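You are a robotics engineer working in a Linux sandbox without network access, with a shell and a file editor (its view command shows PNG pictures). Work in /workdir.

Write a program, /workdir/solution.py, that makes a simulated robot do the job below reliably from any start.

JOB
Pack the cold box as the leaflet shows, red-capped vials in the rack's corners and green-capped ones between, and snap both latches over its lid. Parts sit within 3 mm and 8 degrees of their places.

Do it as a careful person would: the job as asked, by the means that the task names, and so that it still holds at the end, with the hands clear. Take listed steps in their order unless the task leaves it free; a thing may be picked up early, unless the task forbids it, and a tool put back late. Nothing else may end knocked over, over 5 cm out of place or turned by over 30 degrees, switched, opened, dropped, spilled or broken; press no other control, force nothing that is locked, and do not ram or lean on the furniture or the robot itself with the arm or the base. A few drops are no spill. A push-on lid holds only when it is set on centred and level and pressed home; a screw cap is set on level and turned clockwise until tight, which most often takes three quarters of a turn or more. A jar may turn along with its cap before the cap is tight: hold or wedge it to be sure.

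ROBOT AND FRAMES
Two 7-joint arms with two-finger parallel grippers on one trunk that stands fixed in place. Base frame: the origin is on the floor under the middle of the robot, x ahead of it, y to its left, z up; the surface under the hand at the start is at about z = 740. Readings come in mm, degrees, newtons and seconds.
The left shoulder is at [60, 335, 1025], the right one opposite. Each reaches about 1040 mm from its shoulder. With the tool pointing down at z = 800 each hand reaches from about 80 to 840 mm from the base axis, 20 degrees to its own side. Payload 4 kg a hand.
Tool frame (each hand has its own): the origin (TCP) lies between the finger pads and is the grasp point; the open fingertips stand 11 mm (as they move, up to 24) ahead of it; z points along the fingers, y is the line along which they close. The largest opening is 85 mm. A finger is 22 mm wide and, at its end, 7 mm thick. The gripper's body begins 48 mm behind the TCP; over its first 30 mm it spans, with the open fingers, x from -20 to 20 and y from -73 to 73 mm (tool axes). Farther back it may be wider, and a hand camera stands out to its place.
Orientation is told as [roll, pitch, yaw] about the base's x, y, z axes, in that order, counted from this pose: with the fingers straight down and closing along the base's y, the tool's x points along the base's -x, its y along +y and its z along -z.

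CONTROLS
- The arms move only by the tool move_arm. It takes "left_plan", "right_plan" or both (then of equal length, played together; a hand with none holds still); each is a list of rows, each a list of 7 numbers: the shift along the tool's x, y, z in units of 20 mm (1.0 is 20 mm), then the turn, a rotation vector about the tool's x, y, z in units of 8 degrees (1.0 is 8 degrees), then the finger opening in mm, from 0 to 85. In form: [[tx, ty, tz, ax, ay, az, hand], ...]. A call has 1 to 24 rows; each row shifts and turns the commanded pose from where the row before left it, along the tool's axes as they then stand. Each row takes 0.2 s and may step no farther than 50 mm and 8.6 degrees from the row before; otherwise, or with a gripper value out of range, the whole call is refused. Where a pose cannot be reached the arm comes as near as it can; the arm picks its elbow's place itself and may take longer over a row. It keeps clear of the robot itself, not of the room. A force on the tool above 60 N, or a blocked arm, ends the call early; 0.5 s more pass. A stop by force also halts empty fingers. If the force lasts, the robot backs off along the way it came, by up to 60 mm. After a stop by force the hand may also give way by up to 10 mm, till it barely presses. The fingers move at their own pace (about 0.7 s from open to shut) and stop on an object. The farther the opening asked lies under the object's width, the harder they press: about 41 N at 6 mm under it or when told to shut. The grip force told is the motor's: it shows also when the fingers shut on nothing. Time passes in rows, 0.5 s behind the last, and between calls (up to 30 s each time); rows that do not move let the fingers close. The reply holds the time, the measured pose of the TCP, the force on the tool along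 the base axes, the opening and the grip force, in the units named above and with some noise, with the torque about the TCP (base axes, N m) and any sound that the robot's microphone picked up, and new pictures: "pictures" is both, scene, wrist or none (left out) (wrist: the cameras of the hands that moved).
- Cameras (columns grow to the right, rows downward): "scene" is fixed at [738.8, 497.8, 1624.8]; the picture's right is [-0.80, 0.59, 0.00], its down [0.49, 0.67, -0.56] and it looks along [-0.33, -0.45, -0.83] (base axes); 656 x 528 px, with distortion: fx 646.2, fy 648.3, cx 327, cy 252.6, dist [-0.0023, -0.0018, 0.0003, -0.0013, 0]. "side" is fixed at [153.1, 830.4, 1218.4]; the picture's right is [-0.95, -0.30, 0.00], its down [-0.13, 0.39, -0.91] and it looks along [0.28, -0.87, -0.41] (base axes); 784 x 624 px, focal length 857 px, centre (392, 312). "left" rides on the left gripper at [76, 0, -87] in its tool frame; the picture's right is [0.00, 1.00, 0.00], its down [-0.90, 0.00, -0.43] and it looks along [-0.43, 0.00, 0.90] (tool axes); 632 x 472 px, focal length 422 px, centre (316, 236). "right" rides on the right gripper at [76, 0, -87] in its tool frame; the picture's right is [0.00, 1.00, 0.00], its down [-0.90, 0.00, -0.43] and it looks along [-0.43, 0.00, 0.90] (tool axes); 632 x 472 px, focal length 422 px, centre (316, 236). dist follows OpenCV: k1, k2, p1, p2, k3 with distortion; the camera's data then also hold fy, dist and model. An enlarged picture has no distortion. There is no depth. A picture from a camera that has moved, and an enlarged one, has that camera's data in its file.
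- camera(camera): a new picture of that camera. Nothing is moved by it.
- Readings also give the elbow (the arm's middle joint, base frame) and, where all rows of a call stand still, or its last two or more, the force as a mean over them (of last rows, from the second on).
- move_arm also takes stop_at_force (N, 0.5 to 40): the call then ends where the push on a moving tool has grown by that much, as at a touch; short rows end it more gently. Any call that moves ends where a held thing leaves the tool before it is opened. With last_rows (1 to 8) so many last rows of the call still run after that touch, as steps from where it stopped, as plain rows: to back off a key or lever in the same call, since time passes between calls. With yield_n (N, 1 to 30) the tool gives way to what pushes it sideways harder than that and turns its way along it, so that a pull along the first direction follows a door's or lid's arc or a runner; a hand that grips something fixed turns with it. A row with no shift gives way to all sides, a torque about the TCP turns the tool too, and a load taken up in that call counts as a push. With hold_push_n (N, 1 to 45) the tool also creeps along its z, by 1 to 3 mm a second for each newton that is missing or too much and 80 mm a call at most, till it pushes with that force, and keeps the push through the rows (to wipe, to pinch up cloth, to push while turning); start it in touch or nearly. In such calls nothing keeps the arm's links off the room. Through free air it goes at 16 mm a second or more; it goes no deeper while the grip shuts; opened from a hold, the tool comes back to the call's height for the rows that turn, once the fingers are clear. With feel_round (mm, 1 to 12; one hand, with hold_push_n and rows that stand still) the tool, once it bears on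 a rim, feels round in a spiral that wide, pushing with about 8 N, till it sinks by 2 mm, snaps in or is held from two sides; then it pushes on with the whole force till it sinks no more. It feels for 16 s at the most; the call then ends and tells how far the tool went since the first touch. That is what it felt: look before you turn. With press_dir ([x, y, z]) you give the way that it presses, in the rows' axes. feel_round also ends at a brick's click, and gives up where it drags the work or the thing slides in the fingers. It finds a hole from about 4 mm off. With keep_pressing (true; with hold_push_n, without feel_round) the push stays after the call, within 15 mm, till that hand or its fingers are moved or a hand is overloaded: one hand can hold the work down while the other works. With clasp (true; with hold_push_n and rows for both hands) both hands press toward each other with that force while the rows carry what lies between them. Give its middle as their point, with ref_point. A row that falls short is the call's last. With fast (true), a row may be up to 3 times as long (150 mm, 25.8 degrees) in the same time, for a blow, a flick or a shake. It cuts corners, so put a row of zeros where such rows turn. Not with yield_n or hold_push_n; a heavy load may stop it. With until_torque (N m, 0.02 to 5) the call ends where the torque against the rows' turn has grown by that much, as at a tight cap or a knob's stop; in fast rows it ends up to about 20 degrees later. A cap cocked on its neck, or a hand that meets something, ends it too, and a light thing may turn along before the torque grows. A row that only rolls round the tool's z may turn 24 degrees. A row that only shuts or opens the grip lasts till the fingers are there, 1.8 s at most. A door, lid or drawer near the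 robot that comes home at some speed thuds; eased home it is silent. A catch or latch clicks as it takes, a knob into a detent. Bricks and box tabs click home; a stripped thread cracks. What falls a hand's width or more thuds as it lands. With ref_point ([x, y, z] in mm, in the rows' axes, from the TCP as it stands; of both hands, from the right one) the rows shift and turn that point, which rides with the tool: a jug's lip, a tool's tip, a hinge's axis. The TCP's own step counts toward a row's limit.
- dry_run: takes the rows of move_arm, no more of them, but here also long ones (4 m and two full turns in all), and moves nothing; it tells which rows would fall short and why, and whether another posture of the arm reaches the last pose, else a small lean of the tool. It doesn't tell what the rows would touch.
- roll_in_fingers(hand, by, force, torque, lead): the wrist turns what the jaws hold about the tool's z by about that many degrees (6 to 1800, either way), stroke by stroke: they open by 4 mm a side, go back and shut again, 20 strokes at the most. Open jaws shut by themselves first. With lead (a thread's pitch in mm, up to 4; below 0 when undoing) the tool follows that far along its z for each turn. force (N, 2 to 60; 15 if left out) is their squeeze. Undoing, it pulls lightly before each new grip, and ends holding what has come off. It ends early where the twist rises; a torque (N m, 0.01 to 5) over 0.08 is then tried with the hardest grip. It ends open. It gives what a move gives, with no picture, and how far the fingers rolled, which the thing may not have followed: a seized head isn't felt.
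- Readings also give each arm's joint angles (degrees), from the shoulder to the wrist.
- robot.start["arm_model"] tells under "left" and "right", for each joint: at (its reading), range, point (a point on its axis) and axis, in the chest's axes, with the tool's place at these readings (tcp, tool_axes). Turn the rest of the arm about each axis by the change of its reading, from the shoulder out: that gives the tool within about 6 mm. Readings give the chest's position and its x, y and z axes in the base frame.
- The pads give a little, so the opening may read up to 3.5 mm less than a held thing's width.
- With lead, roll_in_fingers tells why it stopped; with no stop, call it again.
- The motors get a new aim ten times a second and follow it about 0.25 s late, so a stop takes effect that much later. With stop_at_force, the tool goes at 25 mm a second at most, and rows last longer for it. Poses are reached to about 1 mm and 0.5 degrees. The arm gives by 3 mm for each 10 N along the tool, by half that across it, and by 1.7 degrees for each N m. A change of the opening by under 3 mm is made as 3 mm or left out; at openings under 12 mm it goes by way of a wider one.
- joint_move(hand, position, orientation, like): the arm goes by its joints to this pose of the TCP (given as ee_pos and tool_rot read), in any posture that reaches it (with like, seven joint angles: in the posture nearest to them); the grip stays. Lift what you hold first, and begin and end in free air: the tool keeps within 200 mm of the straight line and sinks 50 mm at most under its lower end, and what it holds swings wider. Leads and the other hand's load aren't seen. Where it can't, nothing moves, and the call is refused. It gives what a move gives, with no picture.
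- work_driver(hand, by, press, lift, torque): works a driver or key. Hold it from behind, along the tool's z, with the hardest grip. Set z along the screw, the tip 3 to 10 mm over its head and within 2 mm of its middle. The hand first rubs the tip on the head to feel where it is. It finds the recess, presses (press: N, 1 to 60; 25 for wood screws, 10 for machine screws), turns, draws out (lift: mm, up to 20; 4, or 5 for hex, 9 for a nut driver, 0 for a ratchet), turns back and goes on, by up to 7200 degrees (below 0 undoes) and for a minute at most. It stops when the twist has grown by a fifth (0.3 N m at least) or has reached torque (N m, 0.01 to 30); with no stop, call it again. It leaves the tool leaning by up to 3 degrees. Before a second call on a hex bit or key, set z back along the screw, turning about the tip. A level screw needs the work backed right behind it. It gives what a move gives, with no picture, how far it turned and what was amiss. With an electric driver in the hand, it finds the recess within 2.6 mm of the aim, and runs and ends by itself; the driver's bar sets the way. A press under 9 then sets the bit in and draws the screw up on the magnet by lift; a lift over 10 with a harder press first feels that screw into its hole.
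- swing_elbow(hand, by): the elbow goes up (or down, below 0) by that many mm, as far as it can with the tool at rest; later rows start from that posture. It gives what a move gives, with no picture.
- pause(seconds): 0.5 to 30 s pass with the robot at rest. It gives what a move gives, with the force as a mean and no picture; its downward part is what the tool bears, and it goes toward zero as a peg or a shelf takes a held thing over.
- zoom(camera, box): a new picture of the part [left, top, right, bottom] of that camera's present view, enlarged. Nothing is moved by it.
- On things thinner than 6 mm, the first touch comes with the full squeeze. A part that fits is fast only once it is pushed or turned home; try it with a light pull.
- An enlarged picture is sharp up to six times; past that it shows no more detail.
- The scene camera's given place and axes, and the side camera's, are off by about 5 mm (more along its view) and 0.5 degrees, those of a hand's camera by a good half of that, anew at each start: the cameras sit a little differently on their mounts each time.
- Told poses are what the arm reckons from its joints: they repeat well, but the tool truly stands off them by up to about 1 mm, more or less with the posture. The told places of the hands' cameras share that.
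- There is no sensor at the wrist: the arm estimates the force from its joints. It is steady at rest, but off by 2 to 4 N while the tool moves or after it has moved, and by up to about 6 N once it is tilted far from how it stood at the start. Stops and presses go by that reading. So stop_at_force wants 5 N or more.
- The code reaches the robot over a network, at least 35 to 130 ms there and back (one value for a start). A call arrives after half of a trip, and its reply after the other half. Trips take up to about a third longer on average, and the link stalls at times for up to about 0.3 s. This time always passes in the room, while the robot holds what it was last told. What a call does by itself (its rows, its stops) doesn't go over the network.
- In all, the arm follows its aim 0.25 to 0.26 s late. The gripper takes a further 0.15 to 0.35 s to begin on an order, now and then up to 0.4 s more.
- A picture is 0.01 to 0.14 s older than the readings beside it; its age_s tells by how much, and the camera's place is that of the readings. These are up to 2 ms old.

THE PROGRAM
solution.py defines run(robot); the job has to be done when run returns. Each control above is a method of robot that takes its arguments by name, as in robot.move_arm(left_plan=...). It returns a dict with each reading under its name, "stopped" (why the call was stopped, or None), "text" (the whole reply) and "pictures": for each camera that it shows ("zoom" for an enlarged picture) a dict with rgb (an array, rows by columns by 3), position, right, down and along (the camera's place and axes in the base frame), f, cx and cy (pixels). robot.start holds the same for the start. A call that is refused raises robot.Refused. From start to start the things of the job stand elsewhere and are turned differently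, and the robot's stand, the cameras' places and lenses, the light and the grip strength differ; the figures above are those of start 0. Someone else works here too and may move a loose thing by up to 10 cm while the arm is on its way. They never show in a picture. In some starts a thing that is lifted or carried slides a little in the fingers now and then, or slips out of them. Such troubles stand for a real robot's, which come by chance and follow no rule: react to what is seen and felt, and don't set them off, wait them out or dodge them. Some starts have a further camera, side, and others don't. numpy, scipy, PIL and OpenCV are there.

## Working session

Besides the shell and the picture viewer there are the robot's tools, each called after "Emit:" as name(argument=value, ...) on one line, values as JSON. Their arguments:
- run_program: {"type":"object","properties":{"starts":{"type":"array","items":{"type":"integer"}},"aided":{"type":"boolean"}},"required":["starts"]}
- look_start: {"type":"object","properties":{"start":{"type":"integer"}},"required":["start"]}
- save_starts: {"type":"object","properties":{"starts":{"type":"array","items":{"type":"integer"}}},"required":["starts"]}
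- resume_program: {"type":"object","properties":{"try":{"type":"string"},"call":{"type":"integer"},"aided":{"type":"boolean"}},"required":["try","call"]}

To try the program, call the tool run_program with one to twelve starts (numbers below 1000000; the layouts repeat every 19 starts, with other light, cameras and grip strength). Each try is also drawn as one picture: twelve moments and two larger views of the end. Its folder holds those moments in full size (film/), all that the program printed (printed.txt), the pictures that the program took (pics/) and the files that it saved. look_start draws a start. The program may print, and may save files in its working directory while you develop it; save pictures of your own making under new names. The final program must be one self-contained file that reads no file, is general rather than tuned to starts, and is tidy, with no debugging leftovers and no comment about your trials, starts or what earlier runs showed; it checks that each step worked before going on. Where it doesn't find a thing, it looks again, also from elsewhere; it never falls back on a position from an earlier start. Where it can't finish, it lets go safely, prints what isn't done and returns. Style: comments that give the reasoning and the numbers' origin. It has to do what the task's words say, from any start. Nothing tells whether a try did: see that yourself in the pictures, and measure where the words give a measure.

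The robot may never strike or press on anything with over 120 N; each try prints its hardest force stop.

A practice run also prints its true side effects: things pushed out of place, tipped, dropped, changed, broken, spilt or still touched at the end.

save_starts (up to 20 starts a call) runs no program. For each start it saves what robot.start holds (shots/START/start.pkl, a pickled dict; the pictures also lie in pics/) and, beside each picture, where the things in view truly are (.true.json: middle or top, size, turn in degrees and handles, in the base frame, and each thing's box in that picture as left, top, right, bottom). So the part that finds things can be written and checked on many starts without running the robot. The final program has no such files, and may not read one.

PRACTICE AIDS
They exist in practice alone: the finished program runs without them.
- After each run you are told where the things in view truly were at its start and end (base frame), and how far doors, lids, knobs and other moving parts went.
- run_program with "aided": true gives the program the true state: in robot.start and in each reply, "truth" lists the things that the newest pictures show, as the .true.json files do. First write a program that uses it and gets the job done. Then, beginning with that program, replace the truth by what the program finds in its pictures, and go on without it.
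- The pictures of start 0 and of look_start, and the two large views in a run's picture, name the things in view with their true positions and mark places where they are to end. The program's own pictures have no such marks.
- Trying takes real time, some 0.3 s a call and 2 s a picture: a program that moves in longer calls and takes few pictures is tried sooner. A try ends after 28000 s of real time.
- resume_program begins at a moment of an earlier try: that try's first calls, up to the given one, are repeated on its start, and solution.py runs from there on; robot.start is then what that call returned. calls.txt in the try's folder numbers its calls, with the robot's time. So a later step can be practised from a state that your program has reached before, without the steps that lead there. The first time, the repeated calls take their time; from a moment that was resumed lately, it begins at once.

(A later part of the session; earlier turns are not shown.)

Emit:
run_program(starts=[100,101,102,103,104,105,106,107,108,109,110,111], aided=false)

```text
start 100: the program ran to its end; ended at 2241 s after 854 calls; force stops 0; side effects: none; picture: runs/026_start100/film.png
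truly, at the start (base frame, mm): blue cold box middle [528.0, 30.0, 805.0], turned -89.0 degrees; coolant pack middle [387.0, 368.0, 782.0], turned 1.0 degrees; coolant pack middle [388.0, 315.0, 782.0], turned 1.0 degrees; coolant pack middle [389.0, 262.0, 782.0], turned 1.0 degrees; coolant pack middle [389.0, 209.0, 782.0], turned 1.0 degrees; white vial rack middle [380.0, 18.0, 780.0], turned 5.0 degrees; red-capped vial middle [402.0, -57.0, 767.0], turned -139.0 degrees; green-capped vial middle [400.0, 113.0, 767.0], turned -139.0 degrees; red-capped vial middle [402.0, -102.0, 767.0], turned -99.0 degrees; green-capped vial middle [400.0, 158.0, 767.0], turned -99.0 degrees; green-capped vial middle [366.0, 119.0, 767.0], turned 86.0 degrees; red-capped vial middle [357.0, -57.0, 767.0], turned -59.0 degrees; green-capped vial middle [355.0, 158.0, 767.0], turned -19.0 degrees; red-capped vial middle [357.0, -102.0, 767.0], turned -19.0 degrees; grey inner cover middle [571.0, 363.0, 754.0], turned 107.0 degrees; yellow temperature logger middle [361.0, -251.0, 756.0], turned -62.0 degrees
truly, at the end (base frame, mm): blue cold box middle [528.0, 30.0, 805.0], turned -89.0 degrees; coolant pack middle [529.0, -24.0, 798.0], turned 1.0 degrees; coolant pack middle [527.0, 84.0, 798.0], turned 1.0 degrees; coolant pack middle [583.0, 30.0, 798.0], turned -89.0 degrees; coolant pack middle [474.0, 29.0, 798.0], turned 91.0 degrees; white vial rack middle [528.0, 30.0, 796.0], turned 0.0 degrees; red-capped vial middle [553.0, 55.0, 787.0], turned -79.0 degrees; green-capped vial middle [553.0, 30.0, 787.0], turned -136.0 degrees; red-capped vial middle [502.0, 55.0, 787.0], turned -84.0 degrees; green-capped vial middle [528.0, 56.0, 787.0], turned 112.0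 degrees; green-capped vial middle [503.0, 30.0, 787.0], turned -7.0 degrees; red-capped vial middle [503.0, 5.0, 787.0], turned -106.0 degrees; green-capped vial middle [528.0, 5.0, 787.0], turned -19.0 degrees; red-capped vial middle [553.0, 5.0, 787.0], turned -155.0 degrees; grey inner cover middle [529.0, 30.0, 841.0], turned 91.0 degrees; yellow temperature logger middle [529.0, 30.0, 847.0], turned -82.0 degrees
Setback: the coolant pack left the fingers
Setback: no coolant pack stands within reach
Setback: the coolant pack left the fingers
Setback: the temperature logger left the fingers

start 101: the program ran to its end; ended at 778 s after 474 calls; force stops 0; side effects: none; picture: runs/026_start101/film.png
truly, at the start (base frame, mm): blue cold box middle [582.0, 30.0, 805.0], turned -90.0 degrees; coolant pack middle [445.0, 370.0, 782.0], turned 0.0 degrees; coolant pack middle [445.0, 317.0, 782.0], turned 0.0 degrees; coolant pack middle [445.0, 264.0, 782.0], turned 0.0 degrees; coolant pack middle [445.0, 211.0, 782.0], turned 0.0 degrees; white vial rack middle [424.0, 30.0, 780.0], turned -90.0 degrees; red-capped vial middle [455.0, -55.0, 767.0], turned -140.0 degrees; green-capped vial middle [455.0, 115.0, 767.0], turned -140.0 degrees; red-capped vial middle [455.0, -100.0, 767.0], turned -100.0 degrees; green-capped vial middle [455.0, 160.0, 767.0], turned -100.0 degrees; green-capped vial middle [410.0, 115.0, 767.0], turned -60.0 degrees; red-capped vial middle [410.0, -55.0, 767.0], turned -60.0 degrees; green-capped vial middle [416.0, 178.0, 767.0], turned -163.0 degrees; red-capped vial middle [397.0, -97.0, 767.0], turned 114.0 degrees; grey inner cover middle [628.0, 262.0, 754.0], turned 164.0 degrees; yellow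 temperature logger middle [419.0, -158.0, 756.0], turned 30.0 degrees
truly, at the end (base frame, mm): blue cold box middle [582.0, 32.0, 805.0], turned -89.0 degrees; coolant pack middle [583.0, -22.0, 798.0], turned 1.0 degrees; coolant pack middle [528.0, 31.0, 798.0], turned -90.0 degrees; coolant pack middle [636.0, 32.0, 798.0], turned 91.0 degrees; coolant pack middle [580.0, 85.0, 798.0], turned -179.0 degrees; white vial rack middle [582.0, 32.0, 796.0], turned -89.0 degrees; red-capped vial middle [606.0, 58.0, 787.0], turned -78.0 degrees; green-capped vial middle [607.0, 32.0, 787.0], turned -98.0 degrees; red-capped vial middle [557.0, 56.0, 787.0], turned -53.0 degrees; green-capped vial middle [582.0, 57.0, 787.0], turned 47.0 degrees; green-capped vial middle [558.0, 31.0, 787.0], turned -151.0 degrees; red-capped vial middle [558.0, 7.0, 787.0], turned -107.0 degrees; green-capped vial middle [583.0, 6.0, 787.0], turned -170.0 degrees; red-capped vial middle [608.0, 8.0, 787.0], turned -19.0 degrees; grey inner cover middle [582.0, 32.0, 841.0], turned -179.0 degrees; yellow temperature logger middle [582.0, 32.0, 847.0], turned 27.0 degrees
Setback: the coolant pack left the fingers

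start 102: the program ran to its end; ended at 733 s after 435 calls; force stops 0; side effects: none; picture: runs/026_start102/film.png
truly, at the start (base frame, mm): blue cold box middle [482.0, -120.0, 805.0], turned -90.0 degrees; coolant pack middle [345.0, 220.0, 782.0], turned 0.0 degrees; coolant pack middle [345.0, 167.0, 782.0], turned 0.0 degrees; coolant pack middle [345.0, 114.0, 782.0], turned 0.0 degrees; coolant pack middle [345.0, 61.0, 782.0], turned 0.0 degrees; white vial rack middle [324.0, -120.0, 780.0], turned -90.0 degrees; red-capped vial middle [364.0, -215.0, 767.0], turned -33.0 degrees; green-capped vial middle [374.0, -34.0, 767.0], turned -53.0 degrees; red-capped vial middle [355.0, -250.0, 767.0], turned -100.0 degrees; green-capped vial middle [355.0, 10.0, 767.0], turned -100.0 degrees; green-capped vial middle [310.0, -35.0, 767.0], turned -60.0 degrees; red-capped vial middle [319.0, -199.0, 767.0], turned -6.0 degrees; green-capped vial middle [310.0, 10.0, 767.0], turned -20.0 degrees; red-capped vial middle [310.0, -250.0, 767.0], turned -20.0 degrees; grey inner cover middle [481.0, 73.0, 754.0], turned -70.0 degrees; yellow temperature logger middle [299.0, -411.0, 756.0], turned -110.0 degrees
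truly, at the end (base frame, mm): blue cold box middle [482.0, -120.0, 805.0], turned -90.0 degrees; coolant pack middle [482.0, -173.0, 798.0], turned 0.0 degrees; coolant pack middle [429.0, -120.0, 798.0], turned -90.0 degrees; coolant pack middle [536.0, -120.0, 798.0], turned -90.0 degrees; coolant pack middle [483.0, -66.0, 798.0], turned -180.0 degrees; white vial rack middle [481.0, -119.0, 796.0], turned -90.0 degrees; red-capped vial middle [507.0, -94.0, 787.0], turned -60.0 degrees; green-capped vial middle [506.0, -119.0, 787.0], turned -39.0 degrees; red-capped vial middle [457.0, -143.0, 787.0], turned 156.0 degrees; green-capped vial middle [482.0, -94.0, 787.0], turned 35.0 degrees; green-capped vial middle [457.0, -119.0, 787.0], turned -153.0 degrees; red-capped vial middle [456.0, -94.0, 787.0], turned 38.0 degrees; green-capped vial middle [481.0, -144.0, 787.0], turned -21.0 degrees; red-capped vial middle [506.0, -144.0, 787.0], turned -155.0 degrees; grey inner cover middle [482.0, -120.0, 841.0], turned -90.0 degrees; yellow temperature logger middle [482.0, -119.0, 847.0], turned -66.0 degrees

start 103: the program ran to its end; ended at 749 s after 460 calls; force stops 0; side effects: none; picture: runs/026_start103/film.png
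truly, at the start (base frame, mm): blue cold box middle [482.0, -20.0, 805.0], turned -90.0 degrees; coolant pack middle [345.0, 320.0, 782.0], turned 0.0 degrees; coolant pack middle [345.0, 267.0, 782.0], turned 0.0 degrees; coolant pack middle [345.0, 214.0, 782.0], turned 0.0 degrees; coolant pack middle [345.0, 161.0, 782.0], turned 0.0 degrees; white vial rack middle [324.0, -20.0, 780.0], turned -90.0 degrees; red-capped vial middle [355.0, -105.0, 767.0], turned -140.0 degrees; green-capped vial middle [355.0, 65.0, 767.0], turned -140.0 degrees; red-capped vial middle [355.0, -150.0, 767.0], turned -100.0 degrees; green-capped vial middle [355.0, 110.0, 767.0], turned -100.0 degrees; green-capped vial middle [304.0, 77.0, 767.0], turned -127.0 degrees; red-capped vial middle [310.0, -105.0, 767.0], turned -60.0 degrees; green-capped vial middle [310.0, 110.0, 767.0], turned -20.0 degrees; red-capped vial middle [310.0, -150.0, 767.0], turned -20.0 degrees; grey inner cover middle [507.0, 264.0, 754.0], turned 139.0 degrees; yellow temperature logger middle [287.0, -231.0, 756.0], turned -71.0 degrees
truly, at the end (base frame, mm): blue cold box middle [482.0, -20.0, 805.0], turned -90.0 degrees; coolant pack middle [482.0, -74.0, 798.0], turned 0.0 degrees; coolant pack middle [428.0, -20.0, 798.0], turned -90.0 degrees; coolant pack middle [536.0, -19.0, 798.0], turned 90.0 degrees; coolant pack middle [482.0, 33.0, 798.0], turned 180.0 degrees; white vial rack middle [482.0, -20.0, 796.0], turned -90.0 degrees; red-capped vial middle [507.0, 5.0, 787.0], turned -73.0 degrees; green-capped vial middle [506.0, -20.0, 787.0], turned -81.0 degrees; red-capped vial middle [457.0, 5.0, 787.0], turned -88.0 degrees; green-capped vial middle [481.0, 5.0, 787.0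], turned 34.0 degrees; green-capped vial middle [456.0, -20.0, 787.0], turned 143.0 degrees; red-capped vial middle [456.0, -45.0, 787.0], turned -106.0 degrees; green-capped vial middle [482.0, -46.0, 787.0], turned -22.0 degrees; red-capped vial middle [507.0, -46.0, 787.0], turned -160.0 degrees; grey inner cover middle [482.0, -20.0, 841.0], turned -180.0 degrees; white cold box lid middle [482.0, -20.0, 880.0], turned 180.0 degrees
Setback: the coolant pack left the fingers
Setback: the left arm was stopped: stopped in row 1 (left hand): the held thing left the tool; the commanded pose is now the measured one

start 104: the program ran to its end; ended at 863 s after 508 calls; force stops 0; side effects: none; picture: runs/026_start104/film.png
truly, at the start (base frame, mm): blue cold box middle [480.0, -73.0, 805.0], turned -89.0 degrees; coolant pack middle [339.0, 266.0, 782.0], turned 1.0 degrees; coolant pack middle [340.0, 213.0, 782.0], turned 1.0 degrees; coolant pack middle [340.0, 160.0, 782.0], turned 1.0 degrees; coolant pack middle [341.0, 107.0, 782.0], turned 1.0 degrees; white vial rack middle [322.0, -74.0, 780.0], turned -89.0 degrees; red-capped vial middle [354.0, -159.0, 767.0], turned -139.0 degrees; green-capped vial middle [352.0, 11.0, 767.0], turned -139.0 degrees; red-capped vial middle [355.0, -204.0, 767.0], turned -99.0 degrees; green-capped vial middle [351.0, 56.0, 767.0], turned -99.0 degrees; green-capped vial middle [295.0, -4.0, 767.0], turned -88.0 degrees; red-capped vial middle [294.0, -163.0, 767.0], turned -160.0 degrees; green-capped vial middle [297.0, 68.0, 767.0], turned 113.0 degrees; red-capped vial middle [310.0, -205.0, 767.0], turned -19.0 degrees; grey inner cover middle [517.0, 137.0, 754.0], turned -18.0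 degrees; yellow temperature logger middle [346.0, -355.0, 756.0], turned -105.0 degrees
truly, at the end (base frame, mm): blue cold box middle [480.0, -73.0, 805.0], turned -89.0 degrees; coolant pack middle [481.0, -126.0, 798.0], turned 1.0 degrees; coolant pack middle [427.0, -74.0, 798.0], turned -89.0 degrees; coolant pack middle [534.0, -72.0, 798.0], turned 91.0 degrees; coolant pack middle [479.0, -19.0, 798.0], turned -179.0 degrees; white vial rack middle [480.0, -72.0, 796.0], turned -89.0 degrees; red-capped vial middle [504.0, -47.0, 787.0], turned -168.0 degrees; green-capped vial middle [505.0, -71.0, 787.0], turned -80.0 degrees; red-capped vial middle [455.0, -47.0, 787.0], turned -86.0 degrees; green-capped vial middle [480.0, -47.0, 787.0], turned 81.0 degrees; green-capped vial middle [455.0, -73.0, 787.0], turned -177.0 degrees; red-capped vial middle [456.0, -98.0, 787.0], turned 156.0 degrees; green-capped vial middle [481.0, -97.0, 787.0], turned 115.0 degrees; red-capped vial middle [506.0, -96.0, 787.0], turned -155.0 degrees; grey inner cover middle [480.0, -72.0, 841.0], turned 1.0 degrees; yellow temperature logger middle [480.0, -72.0, 847.0], turned -59.0 degrees
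Setback: the inner cover left the fingers

start 105: the program ran to its end; ended at 770 s after 465 calls; force stops 0; side effects: none; picture: runs/026_start105/film.png
truly, at the start (base frame, mm): blue cold box middle [622.0, 8.0, 805.0], turned -88.0 degrees; coolant pack middle [474.0, 344.0, 782.0], turned 2.0 degrees; coolant pack middle [476.0, 291.0, 782.0], turned 2.0 degrees; coolant pack middle [477.0, 238.0, 782.0], turned 2.0 degrees; coolant pack middle [479.0, 185.0, 782.0], turned 2.0 degrees; white vial rack middle [464.0, 3.0, 780.0], turned -88.0 degrees; red-capped vial middle [498.0, -81.0, 767.0], turned -138.0 degrees; green-capped vial middle [489.0, 79.0, 767.0], turned -47.0 degrees; red-capped vial middle [491.0, -141.0, 767.0], turned 8.0 degrees; green-capped vial middle [491.0, 134.0, 767.0], turned -98.0 degrees; green-capped vial middle [447.0, 88.0, 767.0], turned -58.0 degrees; red-capped vial middle [453.0, -82.0, 767.0], turned -58.0 degrees; green-capped vial middle [446.0, 133.0, 767.0], turned -18.0 degrees; red-capped vial middle [455.0, -127.0, 767.0], turned -18.0 degrees; grey inner cover middle [657.0, 322.0, 754.0], turned 20.0 degrees; yellow temperature logger middle [477.0, -283.0, 756.0], turned 174.0 degrees
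truly, at the end (base frame, mm): blue cold box middle [619.0, 10.0, 805.0], turned -88.0 degrees; coolant pack middle [622.0, -45.0, 798.0], turned 3.0 degrees; coolant pack middle [565.0, 7.0, 798.0], turned -87.0 degrees; coolant pack middle [673.0, 12.0, 798.0], turned 92.0 degrees; coolant pack middle [618.0, 64.0, 798.0], turned -178.0 degrees; white vial rack middle [618.0, 10.0, 796.0], turned -88.0 degrees; red-capped vial middle [642.0, 36.0, 787.0], turned -123.0 degrees; green-capped vial middle [643.0, 11.0, 787.0], turned -1.0 degrees; red-capped vial middle [594.0, -16.0, 787.0], turned -94.0 degrees; green-capped vial middle [617.0, 35.0, 787.0], turned 117.0 degrees; green-capped vial middle [593.0, 9.0, 787.0], turned -149.0 degrees; red-capped vial middle [592.0, 34.0, 787.0], turned -13.0 degrees; green-capped vial middle [620.0, -15.0, 787.0], turned -15.0 degrees; red-capped vial middle [644.0, -14.0, 787.0], turned -150.0 degrees; grey inner cover middle [619.0, 10.0, 841.0], turned 2.0 degrees; yellow temperature logger middle [619.0, 10.0, 847.0], turned 129.0 degrees

start 106: the program ran to its end; ended at 829 s after 509 calls; force stops 0; side effects: none; picture: runs/026_start106/film.png
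truly, at the start (base frame, mm): blue cold box middle [539.0, 24.0, 805.0], turned -93.0 degrees; coolant pack middle [421.0, 371.0, 782.0], turned -3.0 degrees; coolant pack middle [418.0, 318.0, 782.0], turned -3.0 degrees; coolant pack middle [415.0, 265.0, 782.0], turned -3.0 degrees; coolant pack middle [412.0, 213.0, 782.0], turned -3.0 degrees; white vial rack middle [381.0, 33.0, 780.0], turned -93.0 degrees; red-capped vial middle [408.0, -54.0, 767.0], turned -143.0 degrees; green-capped vial middle [417.0, 116.0, 767.0], turned -143.0 degrees; red-capped vial middle [405.0, -99.0, 767.0], turned -103.0 degrees; green-capped vial middle [419.0, 161.0, 767.0], turned -103.0 degrees; green-capped vial middle [372.0, 119.0, 767.0], turned -63.0 degrees; red-capped vial middle [363.0, -51.0, 767.0], turned -63.0 degrees; green-capped vial middle [374.0, 164.0, 767.0], turned -23.0 degrees; red-capped vial middle [340.0, -113.0, 767.0], turned 123.0 degrees; grey inner cover middle [587.0, 296.0, 754.0], turned 172.0 degrees; yellow temperature logger middle [362.0, -238.0, 756.0], turned 157.0 degrees
truly, at the end (base frame, mm): blue cold box middle [539.0, 24.0, 805.0], turned -93.0 degrees; coolant pack middle [536.0, -30.0, 798.0], turned -4.0 degrees; coolant pack middle [486.0, 27.0, 798.0], turned -93.0 degrees; coolant pack middle [593.0, 22.0, 798.0], turned 87.0 degrees; coolant pack middle [542.0, 79.0, 798.0], turned 177.0 degrees; white vial rack middle [539.0, 25.0, 796.0], turned -93.0 degrees; red-capped vial middle [565.0, 49.0, 787.0], turned -71.0 degrees; green-capped vial middle [564.0, 24.0, 787.0], turned -102.0 degrees; red-capped vial middle [515.0, 52.0, 787.0], turned -59.0 degrees; green-capped vial middle [540.0, 50.0, 787.0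], turned 28.0 degrees; green-capped vial middle [514.0, 27.0, 787.0], turned -156.0 degrees; red-capped vial middle [512.0, 2.0, 787.0], turned -111.0 degrees; green-capped vial middle [538.0, 1.0, 787.0], turned -28.0 degrees; red-capped vial middle [563.0, -1.0, 787.0], turned -15.0 degrees; grey inner cover middle [539.0, 25.0, 841.0], turned 177.0 degrees; yellow temperature logger middle [540.0, 25.0, 847.0], turned 112.0 degrees
Setback: the coolant pack left the fingers
Setback: the coolant pack left the fingers

start 107: the program ran to its end; ended at 873 s after 541 calls; force stops 0; side effects: none; picture: runs/026_start107/film.png
truly, at the start (base frame, mm): blue cold box middle [529.0, 83.0, 805.0], turned -88.0 degrees; coolant pack middle [378.0, 417.0, 782.0], turned 2.0 degrees; coolant pack middle [381.0, 364.0, 782.0], turned 2.0 degrees; coolant pack middle [383.0, 311.0, 782.0], turned 2.0 degrees; coolant pack middle [385.0, 258.0, 782.0], turned 2.0 degrees; white vial rack middle [371.0, 77.0, 780.0], turned -88.0 degrees; red-capped vial middle [406.0, -7.0, 767.0], turned -138.0 degrees; green-capped vial middle [399.0, 163.0, 767.0], turned -138.0 degrees; red-capped vial middle [408.0, -52.0, 767.0], turned -98.0 degrees; green-capped vial middle [397.0, 208.0, 767.0], turned -98.0 degrees; green-capped vial middle [341.0, 169.0, 767.0], turned 90.0 degrees; red-capped vial middle [361.0, -9.0, 767.0], turned -58.0 degrees; green-capped vial middle [352.0, 206.0, 767.0], turned -18.0 degrees; red-capped vial middle [363.0, -54.0, 767.0], turned -18.0 degrees; grey inner cover middle [582.0, 393.0, 754.0], turned -19.0 degrees; yellow temperature logger middle [375.0, -176.0, 756.0], turned 168.0 degrees
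truly, at the end (base frame, mm): blue cold box middle [529.0, 83.0, 805.0], turned -88.0 degrees; coolant pack middle [531.0, 29.0, 798.0], turned 2.0 degrees; coolant pack middle [475.0, 81.0, 798.0], turned -88.0 degrees; coolant pack middle [583.0, 85.0, 798.0], turned 92.0 degrees; coolant pack middle [528.0, 137.0, 798.0], turned 3.0 degrees; white vial rack middle [530.0, 84.0, 796.0], turned -87.0 degrees; red-capped vial middle [553.0, 111.0, 787.0], turned -73.0 degrees; green-capped vial middle [555.0, 85.0, 787.0], turned -77.0 degrees; red-capped vial middle [504.0, 108.0, 787.0], turned -81.0 degrees; green-capped vial middle [528.0, 109.0, 787.0], turned 47.0 degrees; green-capped vial middle [504.0, 83.0, 787.0], turned 3.0 degrees; red-capped vial middle [506.0, 58.0, 787.0], turned -101.0 degrees; green-capped vial middle [531.0, 59.0, 787.0], turned -8.0 degrees; red-capped vial middle [556.0, 60.0, 787.0], turned -151.0 degrees; grey inner cover middle [529.0, 84.0, 841.0], turned 2.0 degrees; yellow temperature logger middle [529.0, 85.0, 847.0], turned 168.0 degrees
Setback: the coolant pack left the fingers
Setback: row 1 steps farther than a row can; nothing moved
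Setback: row 1 steps farther than a row can; nothing moved
Setback: the inner cover left the fingers

start 108: the program ran to its end; ended at 730 s after 475 calls; force stops 0; side effects: none; picture: runs/026_start108/film.png
truly, at the start (base frame, mm): blue cold box middle [482.0, -20.0, 805.0], turned -90.0 degrees; coolant pack middle [345.0, 320.0, 782.0], turned 0.0 degrees; coolant pack middle [345.0, 267.0, 782.0], turned 0.0 degrees; coolant pack middle [345.0, 214.0, 782.0], turned 0.0 degrees; coolant pack middle [345.0, 161.0, 782.0], turned 0.0 degrees; white vial rack middle [324.0, -20.0, 780.0], turned -90.0 degrees; red-capped vial middle [355.0, -105.0, 767.0], turned -140.0 degrees; green-capped vial middle [366.0, 54.0, 767.0], turned 131.0 degrees; red-capped vial middle [355.0, -150.0, 767.0], turned -100.0 degrees; green-capped vial middle [369.0, 120.0, 767.0], turned 106.0 degrees; green-capped vial middle [310.0, 65.0, 767.0], turned -60.0 degrees; red-capped vial middle [310.0, -105.0, 767.0], turned -60.0 degrees; green-capped vial middle [310.0, 110.0, 767.0], turned -20.0 degrees; red-capped vial middle [310.0, -150.0, 767.0], turned -20.0 degrees; grey inner cover middle [488.0, 259.0, 754.0], turned -28.0 degrees; yellow temperature logger middle [295.0, -216.0, 756.0], turned 43.0 degrees
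truly, at the end (base frame, mm): blue cold box middle [482.0, -20.0, 805.0], turned -90.0 degrees; coolant pack middle [482.0, -73.0, 798.0], turned 0.0 degrees; coolant pack middle [428.0, -20.0, 798.0], turned -90.0 degrees; coolant pack middle [535.0, -20.0, 798.0], turned 90.0 degrees; coolant pack middle [482.0, 34.0, 798.0], turned -180.0 degrees; white vial rack middle [481.0, -19.0, 796.0], turned -90.0 degrees; red-capped vial middle [507.0, 7.0, 787.0], turned -80.0 degrees; green-capped vial middle [506.0, -19.0, 787.0], turned 116.0 degrees; red-capped vial middle [456.0, 6.0, 787.0], turned -88.0 degrees; green-capped vial middle [481.0, 6.0, 787.0], turned -75.0 degrees; green-capped vial middle [456.0, -19.0, 787.0], turned -152.0 degrees; red-capped vial middle [456.0, -44.0, 787.0], turned -106.0 degrees; green-capped vial middle [481.0, -44.0, 787.0], turned 159.0 degrees; red-capped vial middle [506.0, -44.0, 787.0], turned -155.0 degrees; grey inner cover middle [482.0, -20.0, 841.0], turned 0.0 degrees; yellow temperature logger middle [482.0, -20.0, 847.0], turned 43.0 degrees

start 109: the program ran to its end; ended at 817 s after 496 calls; force stops 0; side effects: none; picture: runs/026_start109/film.png
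truly, at the start (base frame, mm): blue cold box middle [432.0, 30.0, 805.0], turned -90.0 degrees; coolant pack middle [295.0, 370.0, 782.0], turned 0.0 degrees; coolant pack middle [295.0, 317.0, 782.0], turned 0.0 degrees; coolant pack middle [295.0, 264.0, 782.0], turned 0.0 degrees; coolant pack middle [295.0, 211.0, 782.0], turned 0.0 degrees; white vial rack middle [274.0, 30.0, 780.0], turned -90.0 degrees; red-capped vial middle [305.0, -55.0, 767.0], turned -140.0 degrees; green-capped vial middle [321.0, 104.0, 767.0], turned -145.0 degrees; red-capped vial middle [305.0, -100.0, 767.0], turned -100.0 degrees; green-capped vial middle [320.0, 178.0, 767.0], turned -148.0 degrees; green-capped vial middle [260.0, 115.0, 767.0], turned -60.0 degrees; red-capped vial middle [260.0, -55.0, 767.0], turned -60.0 degrees; green-capped vial middle [269.0, 172.0, 767.0], turned 116.0 degrees; red-capped vial middle [267.0, -117.0, 767.0], turned 18.0 degrees; grey inner cover middle [446.0, 368.0, 754.0], turned -166.0 degrees; yellow temperature logger middle [268.0, -230.0, 756.0], turned 145.0 degrees
truly, at the end (base frame, mm): blue cold box middle [432.0, 30.0, 805.0], turned -90.0 degrees; coolant pack middle [433.0, -23.0, 798.0], turned 0.0 degrees; coolant pack middle [379.0, 30.0, 798.0], turned -90.0 degrees; coolant pack middle [487.0, 30.0, 798.0], turned 90.0 degrees; coolant pack middle [433.0, 84.0, 798.0], turned -180.0 degrees; white vial rack middle [432.0, 31.0, 796.0], turned 0.0 degrees; red-capped vial middle [457.0, 56.0, 787.0], turned -80.0 degrees; green-capped vial middle [456.0, 30.0, 787.0], turned -145.0 degrees; red-capped vial middle [406.0, 56.0, 787.0], turned 3.0 degrees; green-capped vial middle [432.0, 56.0, 787.0], turned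 30.0 degrees; green-capped vial middle [406.0, 31.0, 787.0], turned -151.0 degrees; red-capped vial middle [407.0, 6.0, 787.0], turned -107.0 degrees; green-capped vial middle [431.0, 6.0, 787.0], turned -64.0 degrees; red-capped vial middle [457.0, 6.0, 787.0], turned 62.0 degrees; grey inner cover middle [433.0, 31.0, 841.0], turned -180.0 degrees; yellow temperature logger middle [433.0, 30.0, 847.0], turned 145.0 degrees

start 110: the program ran to its end; ended at 698 s after 452 calls; force stops 0; side effects: none; picture: runs/026_start110/film.png
truly, at the start (base frame, mm): blue cold box middle [527.0, -75.0, 805.0], turned -89.0 degrees; coolant pack middle [382.0, 262.0, 782.0], turned 1.0 degrees; coolant pack middle [383.0, 209.0, 782.0], turned 1.0 degrees; coolant pack middle [385.0, 156.0, 782.0], turned 1.0 degrees; coolant pack middle [386.0, 103.0, 782.0], turned 1.0 degrees; white vial rack middle [369.0, -78.0, 780.0], turned -89.0 degrees; red-capped vial middle [402.0, -163.0, 767.0], turned -139.0 degrees; green-capped vial middle [398.0, 7.0, 767.0], turned -139.0 degrees; red-capped vial middle [403.0, -208.0, 767.0], turned -99.0 degrees; green-capped vial middle [415.0, 53.0, 767.0], turned -33.0 degrees; green-capped vial middle [353.0, 6.0, 767.0], turned -59.0 degrees; red-capped vial middle [360.0, -145.0, 767.0], turned 27.0 degrees; green-capped vial middle [352.0, 51.0, 767.0], turned -19.0 degrees; red-capped vial middle [358.0, -209.0, 767.0], turned -19.0 degrees; grey inner cover middle [558.0, 152.0, 754.0], turned 33.0 degrees; yellow temperature logger middle [344.0, -273.0, 756.0], turned 2.0 degrees
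truly, at the end (base frame, mm): blue cold box middle [527.0, -75.0, 805.0], turned -89.0 degrees; coolant pack middle [529.0, -128.0, 798.0], turned 1.0 degrees; coolant pack middle [474.0, -75.0, 798.0], turned -89.0 degrees; coolant pack middle [580.0, -74.0, 798.0], turned 91.0 degrees; coolant pack middle [525.0, -21.0, 798.0], turned -179.0 degrees; white vial rack middle [528.0, -74.0, 796.0], turned -89.0 degrees; red-capped vial middle [553.0, -49.0, 787.0], turned -167.0 degrees; green-capped vial middle [553.0, -74.0, 787.0], turned -96.0 degrees; red-capped vial middle [504.0, -99.0, 787.0], turned 144.0 degrees; green-capped vial middle [527.0, -49.0, 787.0], turned 150.0 degrees; green-capped vial middle [504.0, -75.0, 787.0], turned -148.0 degrees; red-capped vial middle [502.0, -50.0, 787.0], turned 73.0 degrees; green-capped vial middle [529.0, -100.0, 787.0], turned -17.0 degrees; red-capped vial middle [554.0, -99.0, 787.0], turned -153.0 degrees; grey inner cover middle [528.0, -75.0, 841.0], turned 1.0 degrees; yellow temperature logger middle [528.0, -75.0, 847.0], turned 2.0 degrees

start 111: the program ran to its end; ended at 771 s after 462 calls; force stops 0; side effects: none; picture: runs/026_start111/film.png
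truly, at the start (base frame, mm): blue cold box middle [533.0, 4.0, 805.0], turned -91.0 degrees; coolant pack middle [402.0, 346.0, 782.0], turned -1.0 degrees; coolant pack middle [401.0, 293.0, 782.0], turned -1.0 degrees; coolant pack middle [400.0, 240.0, 782.0], turned -1.0 degrees; coolant pack middle [399.0, 187.0, 782.0], turned -1.0 degrees; white vial rack middle [375.0, 7.0, 780.0], turned -91.0 degrees; red-capped vial middle [405.0, -79.0, 767.0], turned -141.0 degrees; green-capped vial middle [397.0, 87.0, 767.0], turned 172.0 degrees; red-capped vial middle [404.0, -124.0, 767.0], turned -101.0 degrees; green-capped vial middle [408.0, 136.0, 767.0], turned -101.0 degrees; green-capped vial middle [363.0, 92.0, 767.0], turned -61.0 degrees; red-capped vial middle [360.0, -78.0, 767.0], turned -61.0 degrees; green-capped vial middle [363.0, 137.0, 767.0], turned -21.0 degrees; red-capped vial middle [359.0, -123.0, 767.0], turned -21.0 degrees; grey inner cover middle [575.0, 260.0, 754.0], turned 112.0 degrees; yellow temperature logger middle [341.0, -226.0, 756.0], turned 123.0 degrees
truly, at the end (base frame, mm): blue cold box middle [533.0, 4.0, 805.0], turned -91.0 degrees; coolant pack middle [532.0, -50.0, 798.0], turned -1.0 degrees; coolant pack middle [480.0, 5.0, 798.0], turned -91.0 degrees; coolant pack middle [586.0, 3.0, 798.0], turned 89.0 degrees; coolant pack middle [534.0, 58.0, 798.0], turned 179.0 degrees; white vial rack middle [533.0, 3.0, 796.0], turned -90.0 degrees; red-capped vial middle [558.0, 28.0, 787.0], turned -81.0 degrees; green-capped vial middle [558.0, 3.0, 787.0], turned -173.0 degrees; red-capped vial middle [507.0, 29.0, 787.0], turned -72.0 degrees; green-capped vial middle [532.0, 28.0, 787.0], turned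 80.0 degrees; green-capped vial middle [508.0, 4.0, 787.0], turned -154.0 degrees; red-capped vial middle [508.0, -22.0, 787.0], turned -107.0 degrees; green-capped vial middle [532.0, -22.0, 787.0], turned -23.0 degrees; red-capped vial middle [558.0, -22.0, 787.0], turned -161.0 degrees; grey inner cover middle [533.0, 4.0, 841.0], turned 89.0 degrees; yellow temperature logger middle [533.0, 4.0, 847.0], turned 123.0 degrees
Setback: the coolant pack left the fingers
```

```bash
cd /workdir; ls runs/026_start100 runs/026_start100/film; for d in runs/024_* runs/025_*; do echo $d $(grep -h "^Setback" $d/printed.txt | tr '\n' ';'); done; head -30 runs/026_start107/calls.txt
```

```text
runs/026_start100:
calls.txt
film
film.png
pics
printed.txt
solution.py

runs/026_start100/film:
00_0s.png
01_47s.png
02_87s.png
03_147s.png
04_290s.png
05_459s.png
06_751s.png
07_996s.png
08_1275s.png
09_1618s.png
10_1891s.png
11_2241s.png
runs/024_start29
runs/024_start30
runs/024_start31
runs/024_start32 Setback: the green-capped vial does not sit in its place;
runs/024_start33
runs/024_start34
runs/024_start35 Setback: the red-capped vial left the fingers;Setback: the red-capped vial did not go in;
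runs/024_start36
runs/024_start37 Setback: the lid left the fingers;
runs/024_start38
runs/024_start39
runs/024_start40
runs/025_start41 Setback: the temperature logger left the fingers;Setback: the temperature logger left the fingers;
runs/025_start42
runs/025_start43
runs/025_start44
runs/025_start45
runs/025_start46
runs/025_start47
runs/025_start48
runs/025_start49
runs/025_start50
runs/025_start51
runs/025_start52
1 1.0 s move_arm
2 7.7 s joint_move
3 8.9 s move_arm
4 12.2 s joint_move
5 12.2 s camera
6 14.1 s move_arm
7 16.5 s move_arm
8 17.3 s move_arm
9 18.2 s move_arm
10 21.9 s move_arm
11 22.7 s move_arm
12 26.2 s move_arm
13 27.1 s move_arm
14 30.8 s move_arm
15 31.6 s move_arm
16 35.5 s move_arm
17 38.1 s move_arm
18 38.9 s move_arm
19 39.7 s move_arm
20 43.5 s move_arm
21 44.3 s move_arm
22 47.9 s move_arm
23 48.7 s move_arm
24 52.4 s move_arm
25 53.2 s move_arm
26 57.0 s move_arm
27 57.8 s move_arm
28 59.9 s move_arm
29 60.7 s move_arm
30 66.0 s move_arm
```

View /workdir/runs/026_start100/film.png

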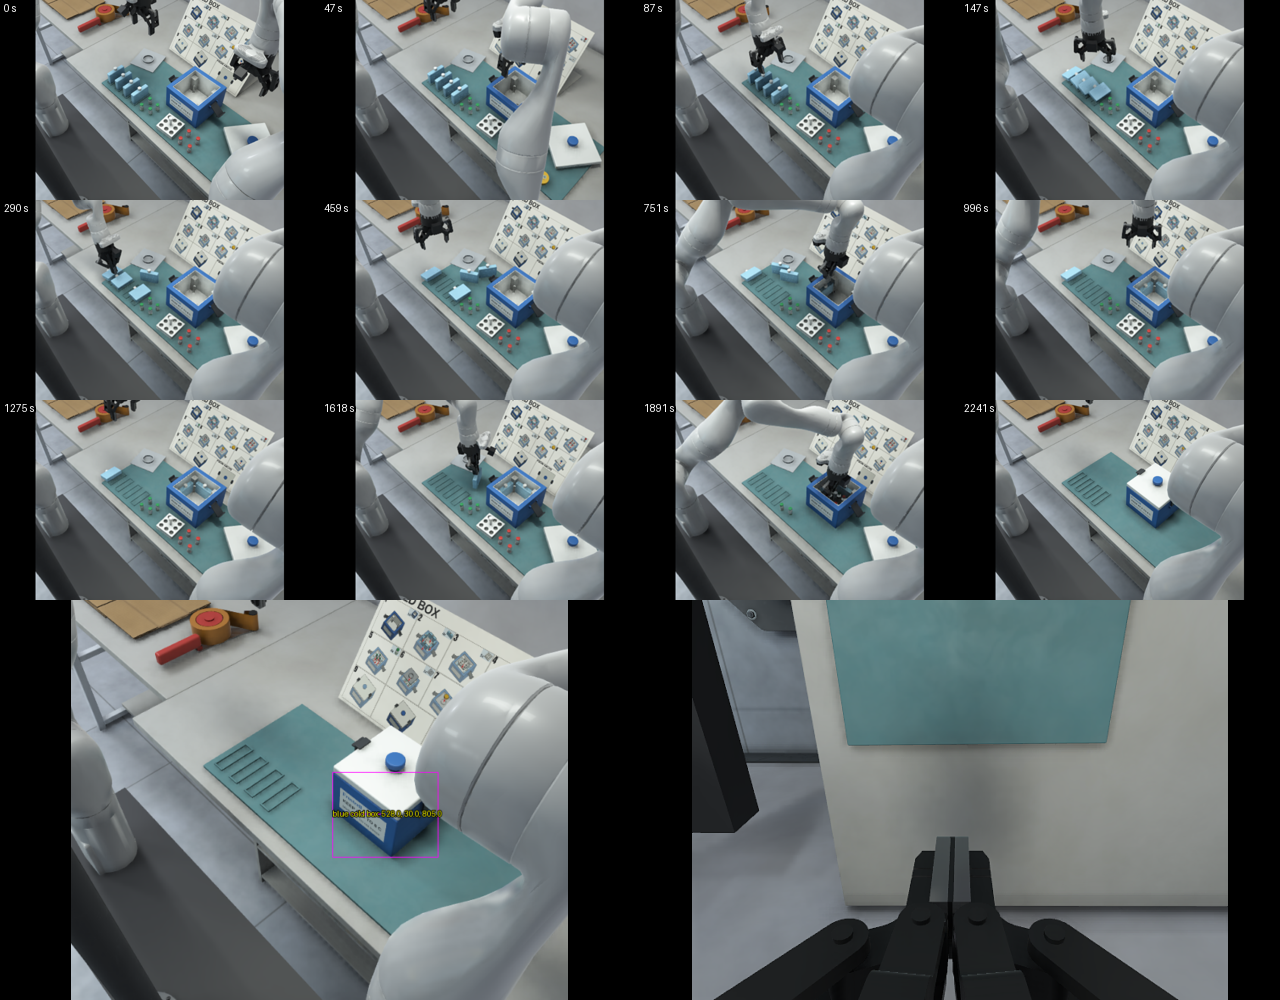

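```bash
cd /workdir; grep -n "#DBG" src/[a-f]*.py | cut -c1-260; cat src/z_debug.py; diff <(grep -v '#DBG' runs/025_start41/solution.py) solution.py | head -80
```

```text
src/c_vision.py:32:        self.gains = gains  #DBG
src/c_vision.py:164:    DBG.fit(kind, result, sightings)  #DBG
src/d_fallen.py:108:    DBG.log("fallen", kind.name, " ".join(f"q{f.quality:.2f}/{f.seen}/t{tilt_of(f.pose):.0f}" for f in sorted(found, key=lambda f: -f.quality * f.seen)[:4]))  #DBG
src/d_fallen.py:190:            if (DBG.rooms.append((round(pinch.width), round(room, 1), merit.max(), round(mark, 1))) or True)  #DBG
src/d_fallen.py:196:    DBG.rooms = []  #DBG
src/d_fallen.py:199:    DBG.log("grasps", len(grasps), " ".join(f"w{w} r{r} m{m} {k}|" for w, r, m, k in sorted(DBG.rooms, key=lambda r: -r[3])[:5]))  #DBG
src/e_arm.py:42:        with open("joints.txt", "a") as f: print(reply["t"], self.name, *self.pose[:3, 3].round(), round(yaw_of(self.pose)), *self.elbow.round(), *self.joints, file=f)  #DBG
src/e_arm.py:43:        self.force = np.array(reply[self.name + "_contact_force"], float)  #DBG
src/e_arm.py:44:        DBG.t = reply["t"]; DBG.text = reply.get("text", "")  #DBG
src/e_arm.py:88:            DBG.calls += 1  #DBG
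src/e_arm.py:89:            DBG.log("dry", self.robot.dry_run(**{self.name + "_plan": self.rows(poses)})["text"][:150])  #DBG
src/e_arm.py:98:        DBG.calls += 1  #DBG
src/e_arm.py:100:        if reply["stopped"] or "sound" in reply["text"] or "heard" in reply["text"]: DBG.log("STOP", str(reply["stopped"])[:100], [l for l in reply["text"].split("\n") if "sound" in l or "heard" in l], self.pose[:3, 3], self.force, self.openin
src/e_arm.py:126:                DBG.log("SHORT", untwist(inv(self.pose) @ goals[-1]), goals[-1][:3, 3], self.joints)  #DBG
src/e_arm.py:145:        DBG.log("closed", self.opening, width, self.force)  #DBG
src/e_arm.py:164:            DBG.calls += 1; DBG.log("elbow", self.name, round((self.elbow - self.shoulder) @ unit(np.cross(Z, self.to_wrist(self.pose)))), self.joints)  #DBG
src/e_arm.py:171:        DBG.calls += 1; DBG.log("swung", self.name, self.joints, self.elbow)  #DBG
src/e_arm.py:189:        DBG.log("settled", attempt, miss, untwist(inv(self.pose) @ goal)[3:])  #DBG
src/e_arm.py:193:        before = self.pose  #DBG
src/e_arm.py:195:        DBG.log("felt", self.pose[:3, 3] - before[:3, 3], self.force, [l for l in DBG.text.split("\n") if not l.startswith(("left_", "right_", "chest", "t:"))])  #DBG
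src/e_arm.py:213:        DBG.calls += 1  #DBG
src/f_job.py:166:                    DBG.calls += 1  #DBG
src/f_job.py:176:                DBG.snap("box"); DBG.log("box", found.pose[:3, 3], yaw_of(found.pose), found[1:])  #DBG
src/f_job.py:196:                DBG.keep("cal", view)  #DBG
src/f_job.py:222:        DBG.log("mount", arm.name, untwist(inv(NOMINAL_MOUNT) @ solution(solved.x)[0]).round(2).tolist(), "own", abs(solved.x[10:]).max().round(1), np.percentile(abs(solved.fun), [50, 90]).round(2).tolist(), solution(solved.x)[1][:3, 3], round
src/f_job.py:234:            DBG.snap("box"); DBG.log("box refit", untwist(inv(arm.box) @ found.pose)[[0, 1, 2, 5]].round(2).tolist(), np.round(found[1:], 2).tolist())  #DBG
src/f_job.py:282:                DBG.keep("survey", self.overview[-1])  #DBG
src/f_job.py:283:        DBG.log("survey", {k.name: [(*p[:3, 3].round().tolist(), round(yaw_of(p))) for p in v] for k, v in self.loose.items()})  #DBG
src/f_job.py:309:        for view in views: self.keep(arm, view, "stray", point=point, stray=[k.name for k in self.missing()], strays=[(k.name, p) for k, p in self.strays])  #DBG
src/f_job.py:318:                fit(kind, pose, views[-1:], np.zeros(6), (2,), edges=TUMBLES[kind].edges); DBG.snap("stray"); DBG.log("STRAY", kind.name, arm.name, apply(inv(arm.box), kind.middle(pose)), round(tilt_of(pose)))  #DBG
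src/f_job.py:370:        DBG.log("berths", len(poses), room.max(initial=0))  #DBG
src/f_job.py:380:        DBG.log("aside", kind.name, "w", grasp.width, "open", round(grasp.opening), "up", grasp.up, "lean", round(180 - tilt_of(grasp.tool)), "to", apply(inv(arm.box), berth[:3, 3]), round(180 - tilt_of(berth @ inv(grasp.held))))  #DBG
src/f_job.py:386:        DBG.log("down", untwist(inv(grasp.tool) @ arm.pose), arm.force); self.keep(arm, arm.look(), "aside")  #DBG
src/f_job.py:402:        DBG.log("set down", untwist(inv(arm.berth) @ arm.load), arm.force); self.keep(arm, arm.look(), "down")  #DBG
src/f_job.py:409:    #DBG
src/f_job.py:410:    def keep(self, arm, view, tag, **more):  #DBG
src/f_job.py:411:        DBG.keep(tag, view, kind=arm.holding and arm.holding.name, held=arm.held, box=arm.box, packed={k.name: [p.on(np.eye(4)) for p in self.places if p.filled and p.kind is k] for k in PARTS}, loose={k.name: v for k, v in self.loose.items()}
src/f_job.py:426:        DBG.room = room[marks.argmax()]  #DBG
src/f_job.py:442:            DBG.snap("pick"); DBG.log("pick", rise, found.pose[:3, 3], round(yaw_of(found.pose), 1), np.round(found[1:], 2).tolist())  #DBG
src/f_job.py:443:            DBG.keep("pick", views[-1], kind=kind.name, item=found.pose)  #DBG
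src/f_job.py:455:        DBG.snap("closed"); DBG.log("grasped", untwist(inv(arm.load) @ found.pose), np.round(found[1:], 2).tolist())  #DBG
src/f_job.py:471:                DBG.keep("look", view, kind=kind.name)  #DBG
src/f_job.py:476:                    DBG.log("grasp", kind.name, pose[:3, 3], round(yaw_of(pose), 1), way and (round(way[0]), *way[1]), round(DBG.room, 1))  #DBG
src/f_job.py:516:            self.keep(arm, view, "zoom")  #DBG
src/f_job.py:531:                DBG.snap("slid")  #DBG
src/f_job.py:532:        if best is still: fit(kind, arm.load, [view], np.zeros(6), (2,), **options); DBG.snap("load")  #DBG
src/f_job.py:533:        DBG.log("load", round(still.quality, 2), still.shown, *([] if best is still else ["SLID", untwist(inv(arm.load) @ best.pose), np.round(best[1:], 2).tolist()]), arm.opening)  #DBG
src/f_job.py:541:        DBG.snap("base"); DBG.log("base", untwist(inv(arm.box) @ found.pose)[[0, 1, 2, 5]].round(2).tolist(), np.round(found[1:], 2).tolist())  #DBG
src/f_job.py:565:        DBG.log("lowered", untwist(inv(seat) @ arm.load), arm.force)  #DBG
src/f_job.py:570:            DBG.log("lowered", untwist(inv(seat) @ arm.load), arm.force)  #DBG
src/f_job.py:584:            self.keep(arm, view, "hover")  #DBG
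src/f_job.py:593:            self.keep(arm, arm.look(), "blocked")  #DBG
src/f_job.py:606:        self.keep(arm, view, "placed")  #DBG
src/f_job.py:608:        DBG.snap("placed"); DBG.log("placed", untwist(inv(place.on(arm.box)) @ found.pose), np.round(found[1:], 2).tolist())  #DBG
src/f_job.py:639:            DBG.snap("lid"); DBG.log("lid", untwist(inv(lid.on(arm.box)) @ found.pose), np.round(found[1:], 2).tolist()); self.keep(arm, view, "latch")  #DBG
src/f_job.py:644:                DBG.log("latch", apply(inv(arm.box) @ arm.pose, (11, 0, 24.5)), arm.force, arm.heard)  #DBG
src/f_job.py:649:            self.keep(arm, arm.look(), "latched")  #DBG
src/f_job.py:709:            DBG.log("SETBACK", trouble, job.active.pose[:3, 3], None if job.box is None else apply(inv(job.box), job.active.pose[:3, 3]))  #DBG

class _Dbg:
    last = None
    n = 0
    calls = 0
    def fit(self, kind, result, sightings): self.last = (kind, result, sightings)
    def draw(self, size=None):
        kind, result, sightings = self.last
        s = sightings[-1]; im = s.view.picture["rgb"]; uv = s.view.project(apply(result.pose, s.points))
        if len(uv) == 0: return cv2.resize(im, (400, 400))
        c = (uv.min(0) + uv.max(0)) / 2; k = 200 / (abs(uv - c).max() * 1.25 + 12)
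        im = cv2.warpAffine(im, np.array([[k, 0, 200 - k * c[0]], [0, k, 200 - k * c[1]]]), (400, 400), flags=cv2.INTER_CUBIC)
        good = s.found & (abs(np.sum((uv - s.pixels) * s.across, 1)) < s.view.coarse)
        for p, g in zip((uv - c) * k + 200, good):
            cv2.circle(im, (int(round(p[0])), int(round(p[1]))), 1, (0, 255, 0) if g else (255, 0, 255), -1)
        return im
    def snap(self, tag):
        im = self.draw(); self.n += 1
        cv2.putText(im, f"{self.n} {tag} q{self.last[1].quality:.2f}", (3, 14), 0, .5, (255, 255, 0), 1)
        cv2.imwrite(f"fit{self.n:03d}.jpg", im[..., ::-1])
    def keep(self, tag, view, **more):
        import pickle
        self.k = getattr(self, "k", 0) + 1
        pic = dict(view.picture); pic["rgb"] = cv2.imencode(".png", pic["rgb"])[1]
        pickle.dump(dict(pic=pic, pose=view.pose, tool=view.tool, blocks=[tuple(b) for b in view.blocks], gains=view.gains, **more), open(f"v{self.k:03d}_{tag}.pkl", "wb"))
    def log(self, *a):
        np.set_printoptions(precision=1, suppress=True, linewidth=200)
        with open("log.txt", "a") as f: print(f"[{getattr(self, 'calls', 0)} {getattr(self, 't', 0):.0f}s]", *a, file=f)
DBG = _Dbg()
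191a192
> 
385a387
> 
847a850
> 
1046a1050
> 
1442d1445
< 
1716c1719
<         except (Trouble, robot.Refused) as trouble:
---
>         except (Trouble, robot.Refused, ValueError) as trouble:     # the last: a fit with nothing to go on
1720,1748d1722
< 
< class _Dbg:
<     last = None
<     n = 0
<     calls = 0
<     def fit(self, kind, result, sightings): self.last = (kind, result, sightings)
<     def draw(self, size=None):
<         kind, result, sightings = self.last
<         s = sightings[-1]; im = s.view.picture["rgb"]; uv = s.view.project(apply(result.pose, s.points))
<         if len(uv) == 0: return cv2.resize(im, (400, 400))
<         c = (uv.min(0) + uv.max(0)) / 2; k = 200 / (abs(uv - c).max() * 1.25 + 12)
<         im = cv2.warpAffine(im, np.array([[k, 0, 200 - k * c[0]], [0, k, 200 - k * c[1]]]), (400, 400), flags=cv2.INTER_CUBIC)
<         good = s.found & (abs(np.sum((uv - s.pixels) * s.across, 1)) < s.view.coarse)
<         for p, g in zip((uv - c) * k + 200, good):
<             cv2.circle(im, (int(round(p[0])), int(round(p[1]))), 1, (0, 255, 0) if g else (255, 0, 255), -1)
<         return im
<     def snap(self, tag):
<         im = self.draw(); self.n += 1
<         cv2.putText(im, f"{self.n} {tag} q{self.last[1].quality:.2f}", (3, 14), 0, .5, (255, 255, 0), 1)
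<         cv2.imwrite(f"fit{self.n:03d}.jpg", im[..., ::-1])
<     def keep(self, tag, view, **more):
<         import pickle
<         self.k = getattr(self, "k", 0) + 1
<         pic = dict(view.picture); pic["rgb"] = cv2.imencode(".png", pic["rgb"])[1]
<         pickle.dump(dict(pic=pic, pose=view.pose, tool=view.tool, blocks=[tuple(b) for b in view.blocks], gains=view.gains, **more), open(f"v{self.k:03d}_{tag}.pkl", "wb"))
<     def log(self, *a):
<         np.set_printoptions(precision=1, suppress=True, linewidth=200)
<         with open("log.txt", "a") as f: print(f"[{getattr(self, 'calls', 0)} {getattr(self, 't', 0):.0f}s]", *a, file=f)
< DBG = _Dbg()
```

```bash
cd /workdir; for d in runs/0[12]*_start*; do n=$(grep -c "^Setback.*left the fingers" $d/printed.txt); [ $n -gt 0 ] && echo $d $(grep -h "^Setback.*left the fingers" $d/printed.txt | sed 's/Setback: the //; s/ left the fingers//' | tr '\n' ';'); done; ls runs | sed 's/_start.*//' | uniq -c; ls runs/026_start101/pics | head -60
```

```text
runs/019_start14 coolant pack;
runs/019_start6 temperature logger;
runs/020_start1 lid;
runs/020_start21 green-capped vial;
runs/020_start6 coolant pack;coolant pack;
runs/021_start12 inner cover;
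runs/021_start13 coolant pack;
runs/021_start17 lid;
runs/021_start2 coolant pack;coolant pack;coolant pack;
runs/021_start4 lid;
runs/021_start7 coolant pack;
runs/022_start12 coolant pack;
runs/022_start2 coolant pack;coolant pack;vial rack;vial rack;
runs/022_start7 coolant pack;
runs/024_start35 red-capped vial;
runs/024_start37 lid;
runs/025_start41 temperature logger;temperature logger;
runs/026_start100 coolant pack;coolant pack;temperature logger;
runs/026_start101 coolant pack;
runs/026_start103 coolant pack;
runs/026_start104 inner cover;
runs/026_start106 coolant pack;coolant pack;
runs/026_start107 coolant pack;inner cover;
runs/026_start111 coolant pack;
      1 002
      1 003
      1 004
      1 005
      1 006
      1 008
      1 009
      1 010
      1 011
      1 012
      6 013
      8 014
     12 015
     12 016
      1 017
      1 018
      4 019
     12 020
     12 021
      6 022
      4 023
     12 024
     12 025
     12 026
000_left.json
000_left.png
000_right.json
000_right.png
000_scene.json
000_scene.png
000_side.json
000_side.png
006_scene.json
006_scene.png
009_left.json
009_left.png
011_left.json
011_left.png
013_left.json
013_left.png
016_left.json
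016_left.png
019_left.json
019_left.png
023_right.json
023_right.png
024_right.json
024_right.png
027_right.json
027_right.png
029_right.json
029_right.png
032_right.json
032_right.png
035_right.json
035_right.png
037_right.json
037_right.png
040_right.json
040_right.png
044_left.json
044_left.png
047_left.json
047_left.png
050_left.json
050_left.png
053_left.json
053_left.png
055_left.json
055_left.png
058_left.json
058_left.png
061_left.json
061_left.png
068_left.json
068_left.png
087_left.json
087_left.png
103_right.json
103_right.png
105_right.json
105_right.png
108_right.json
108_right.png
```

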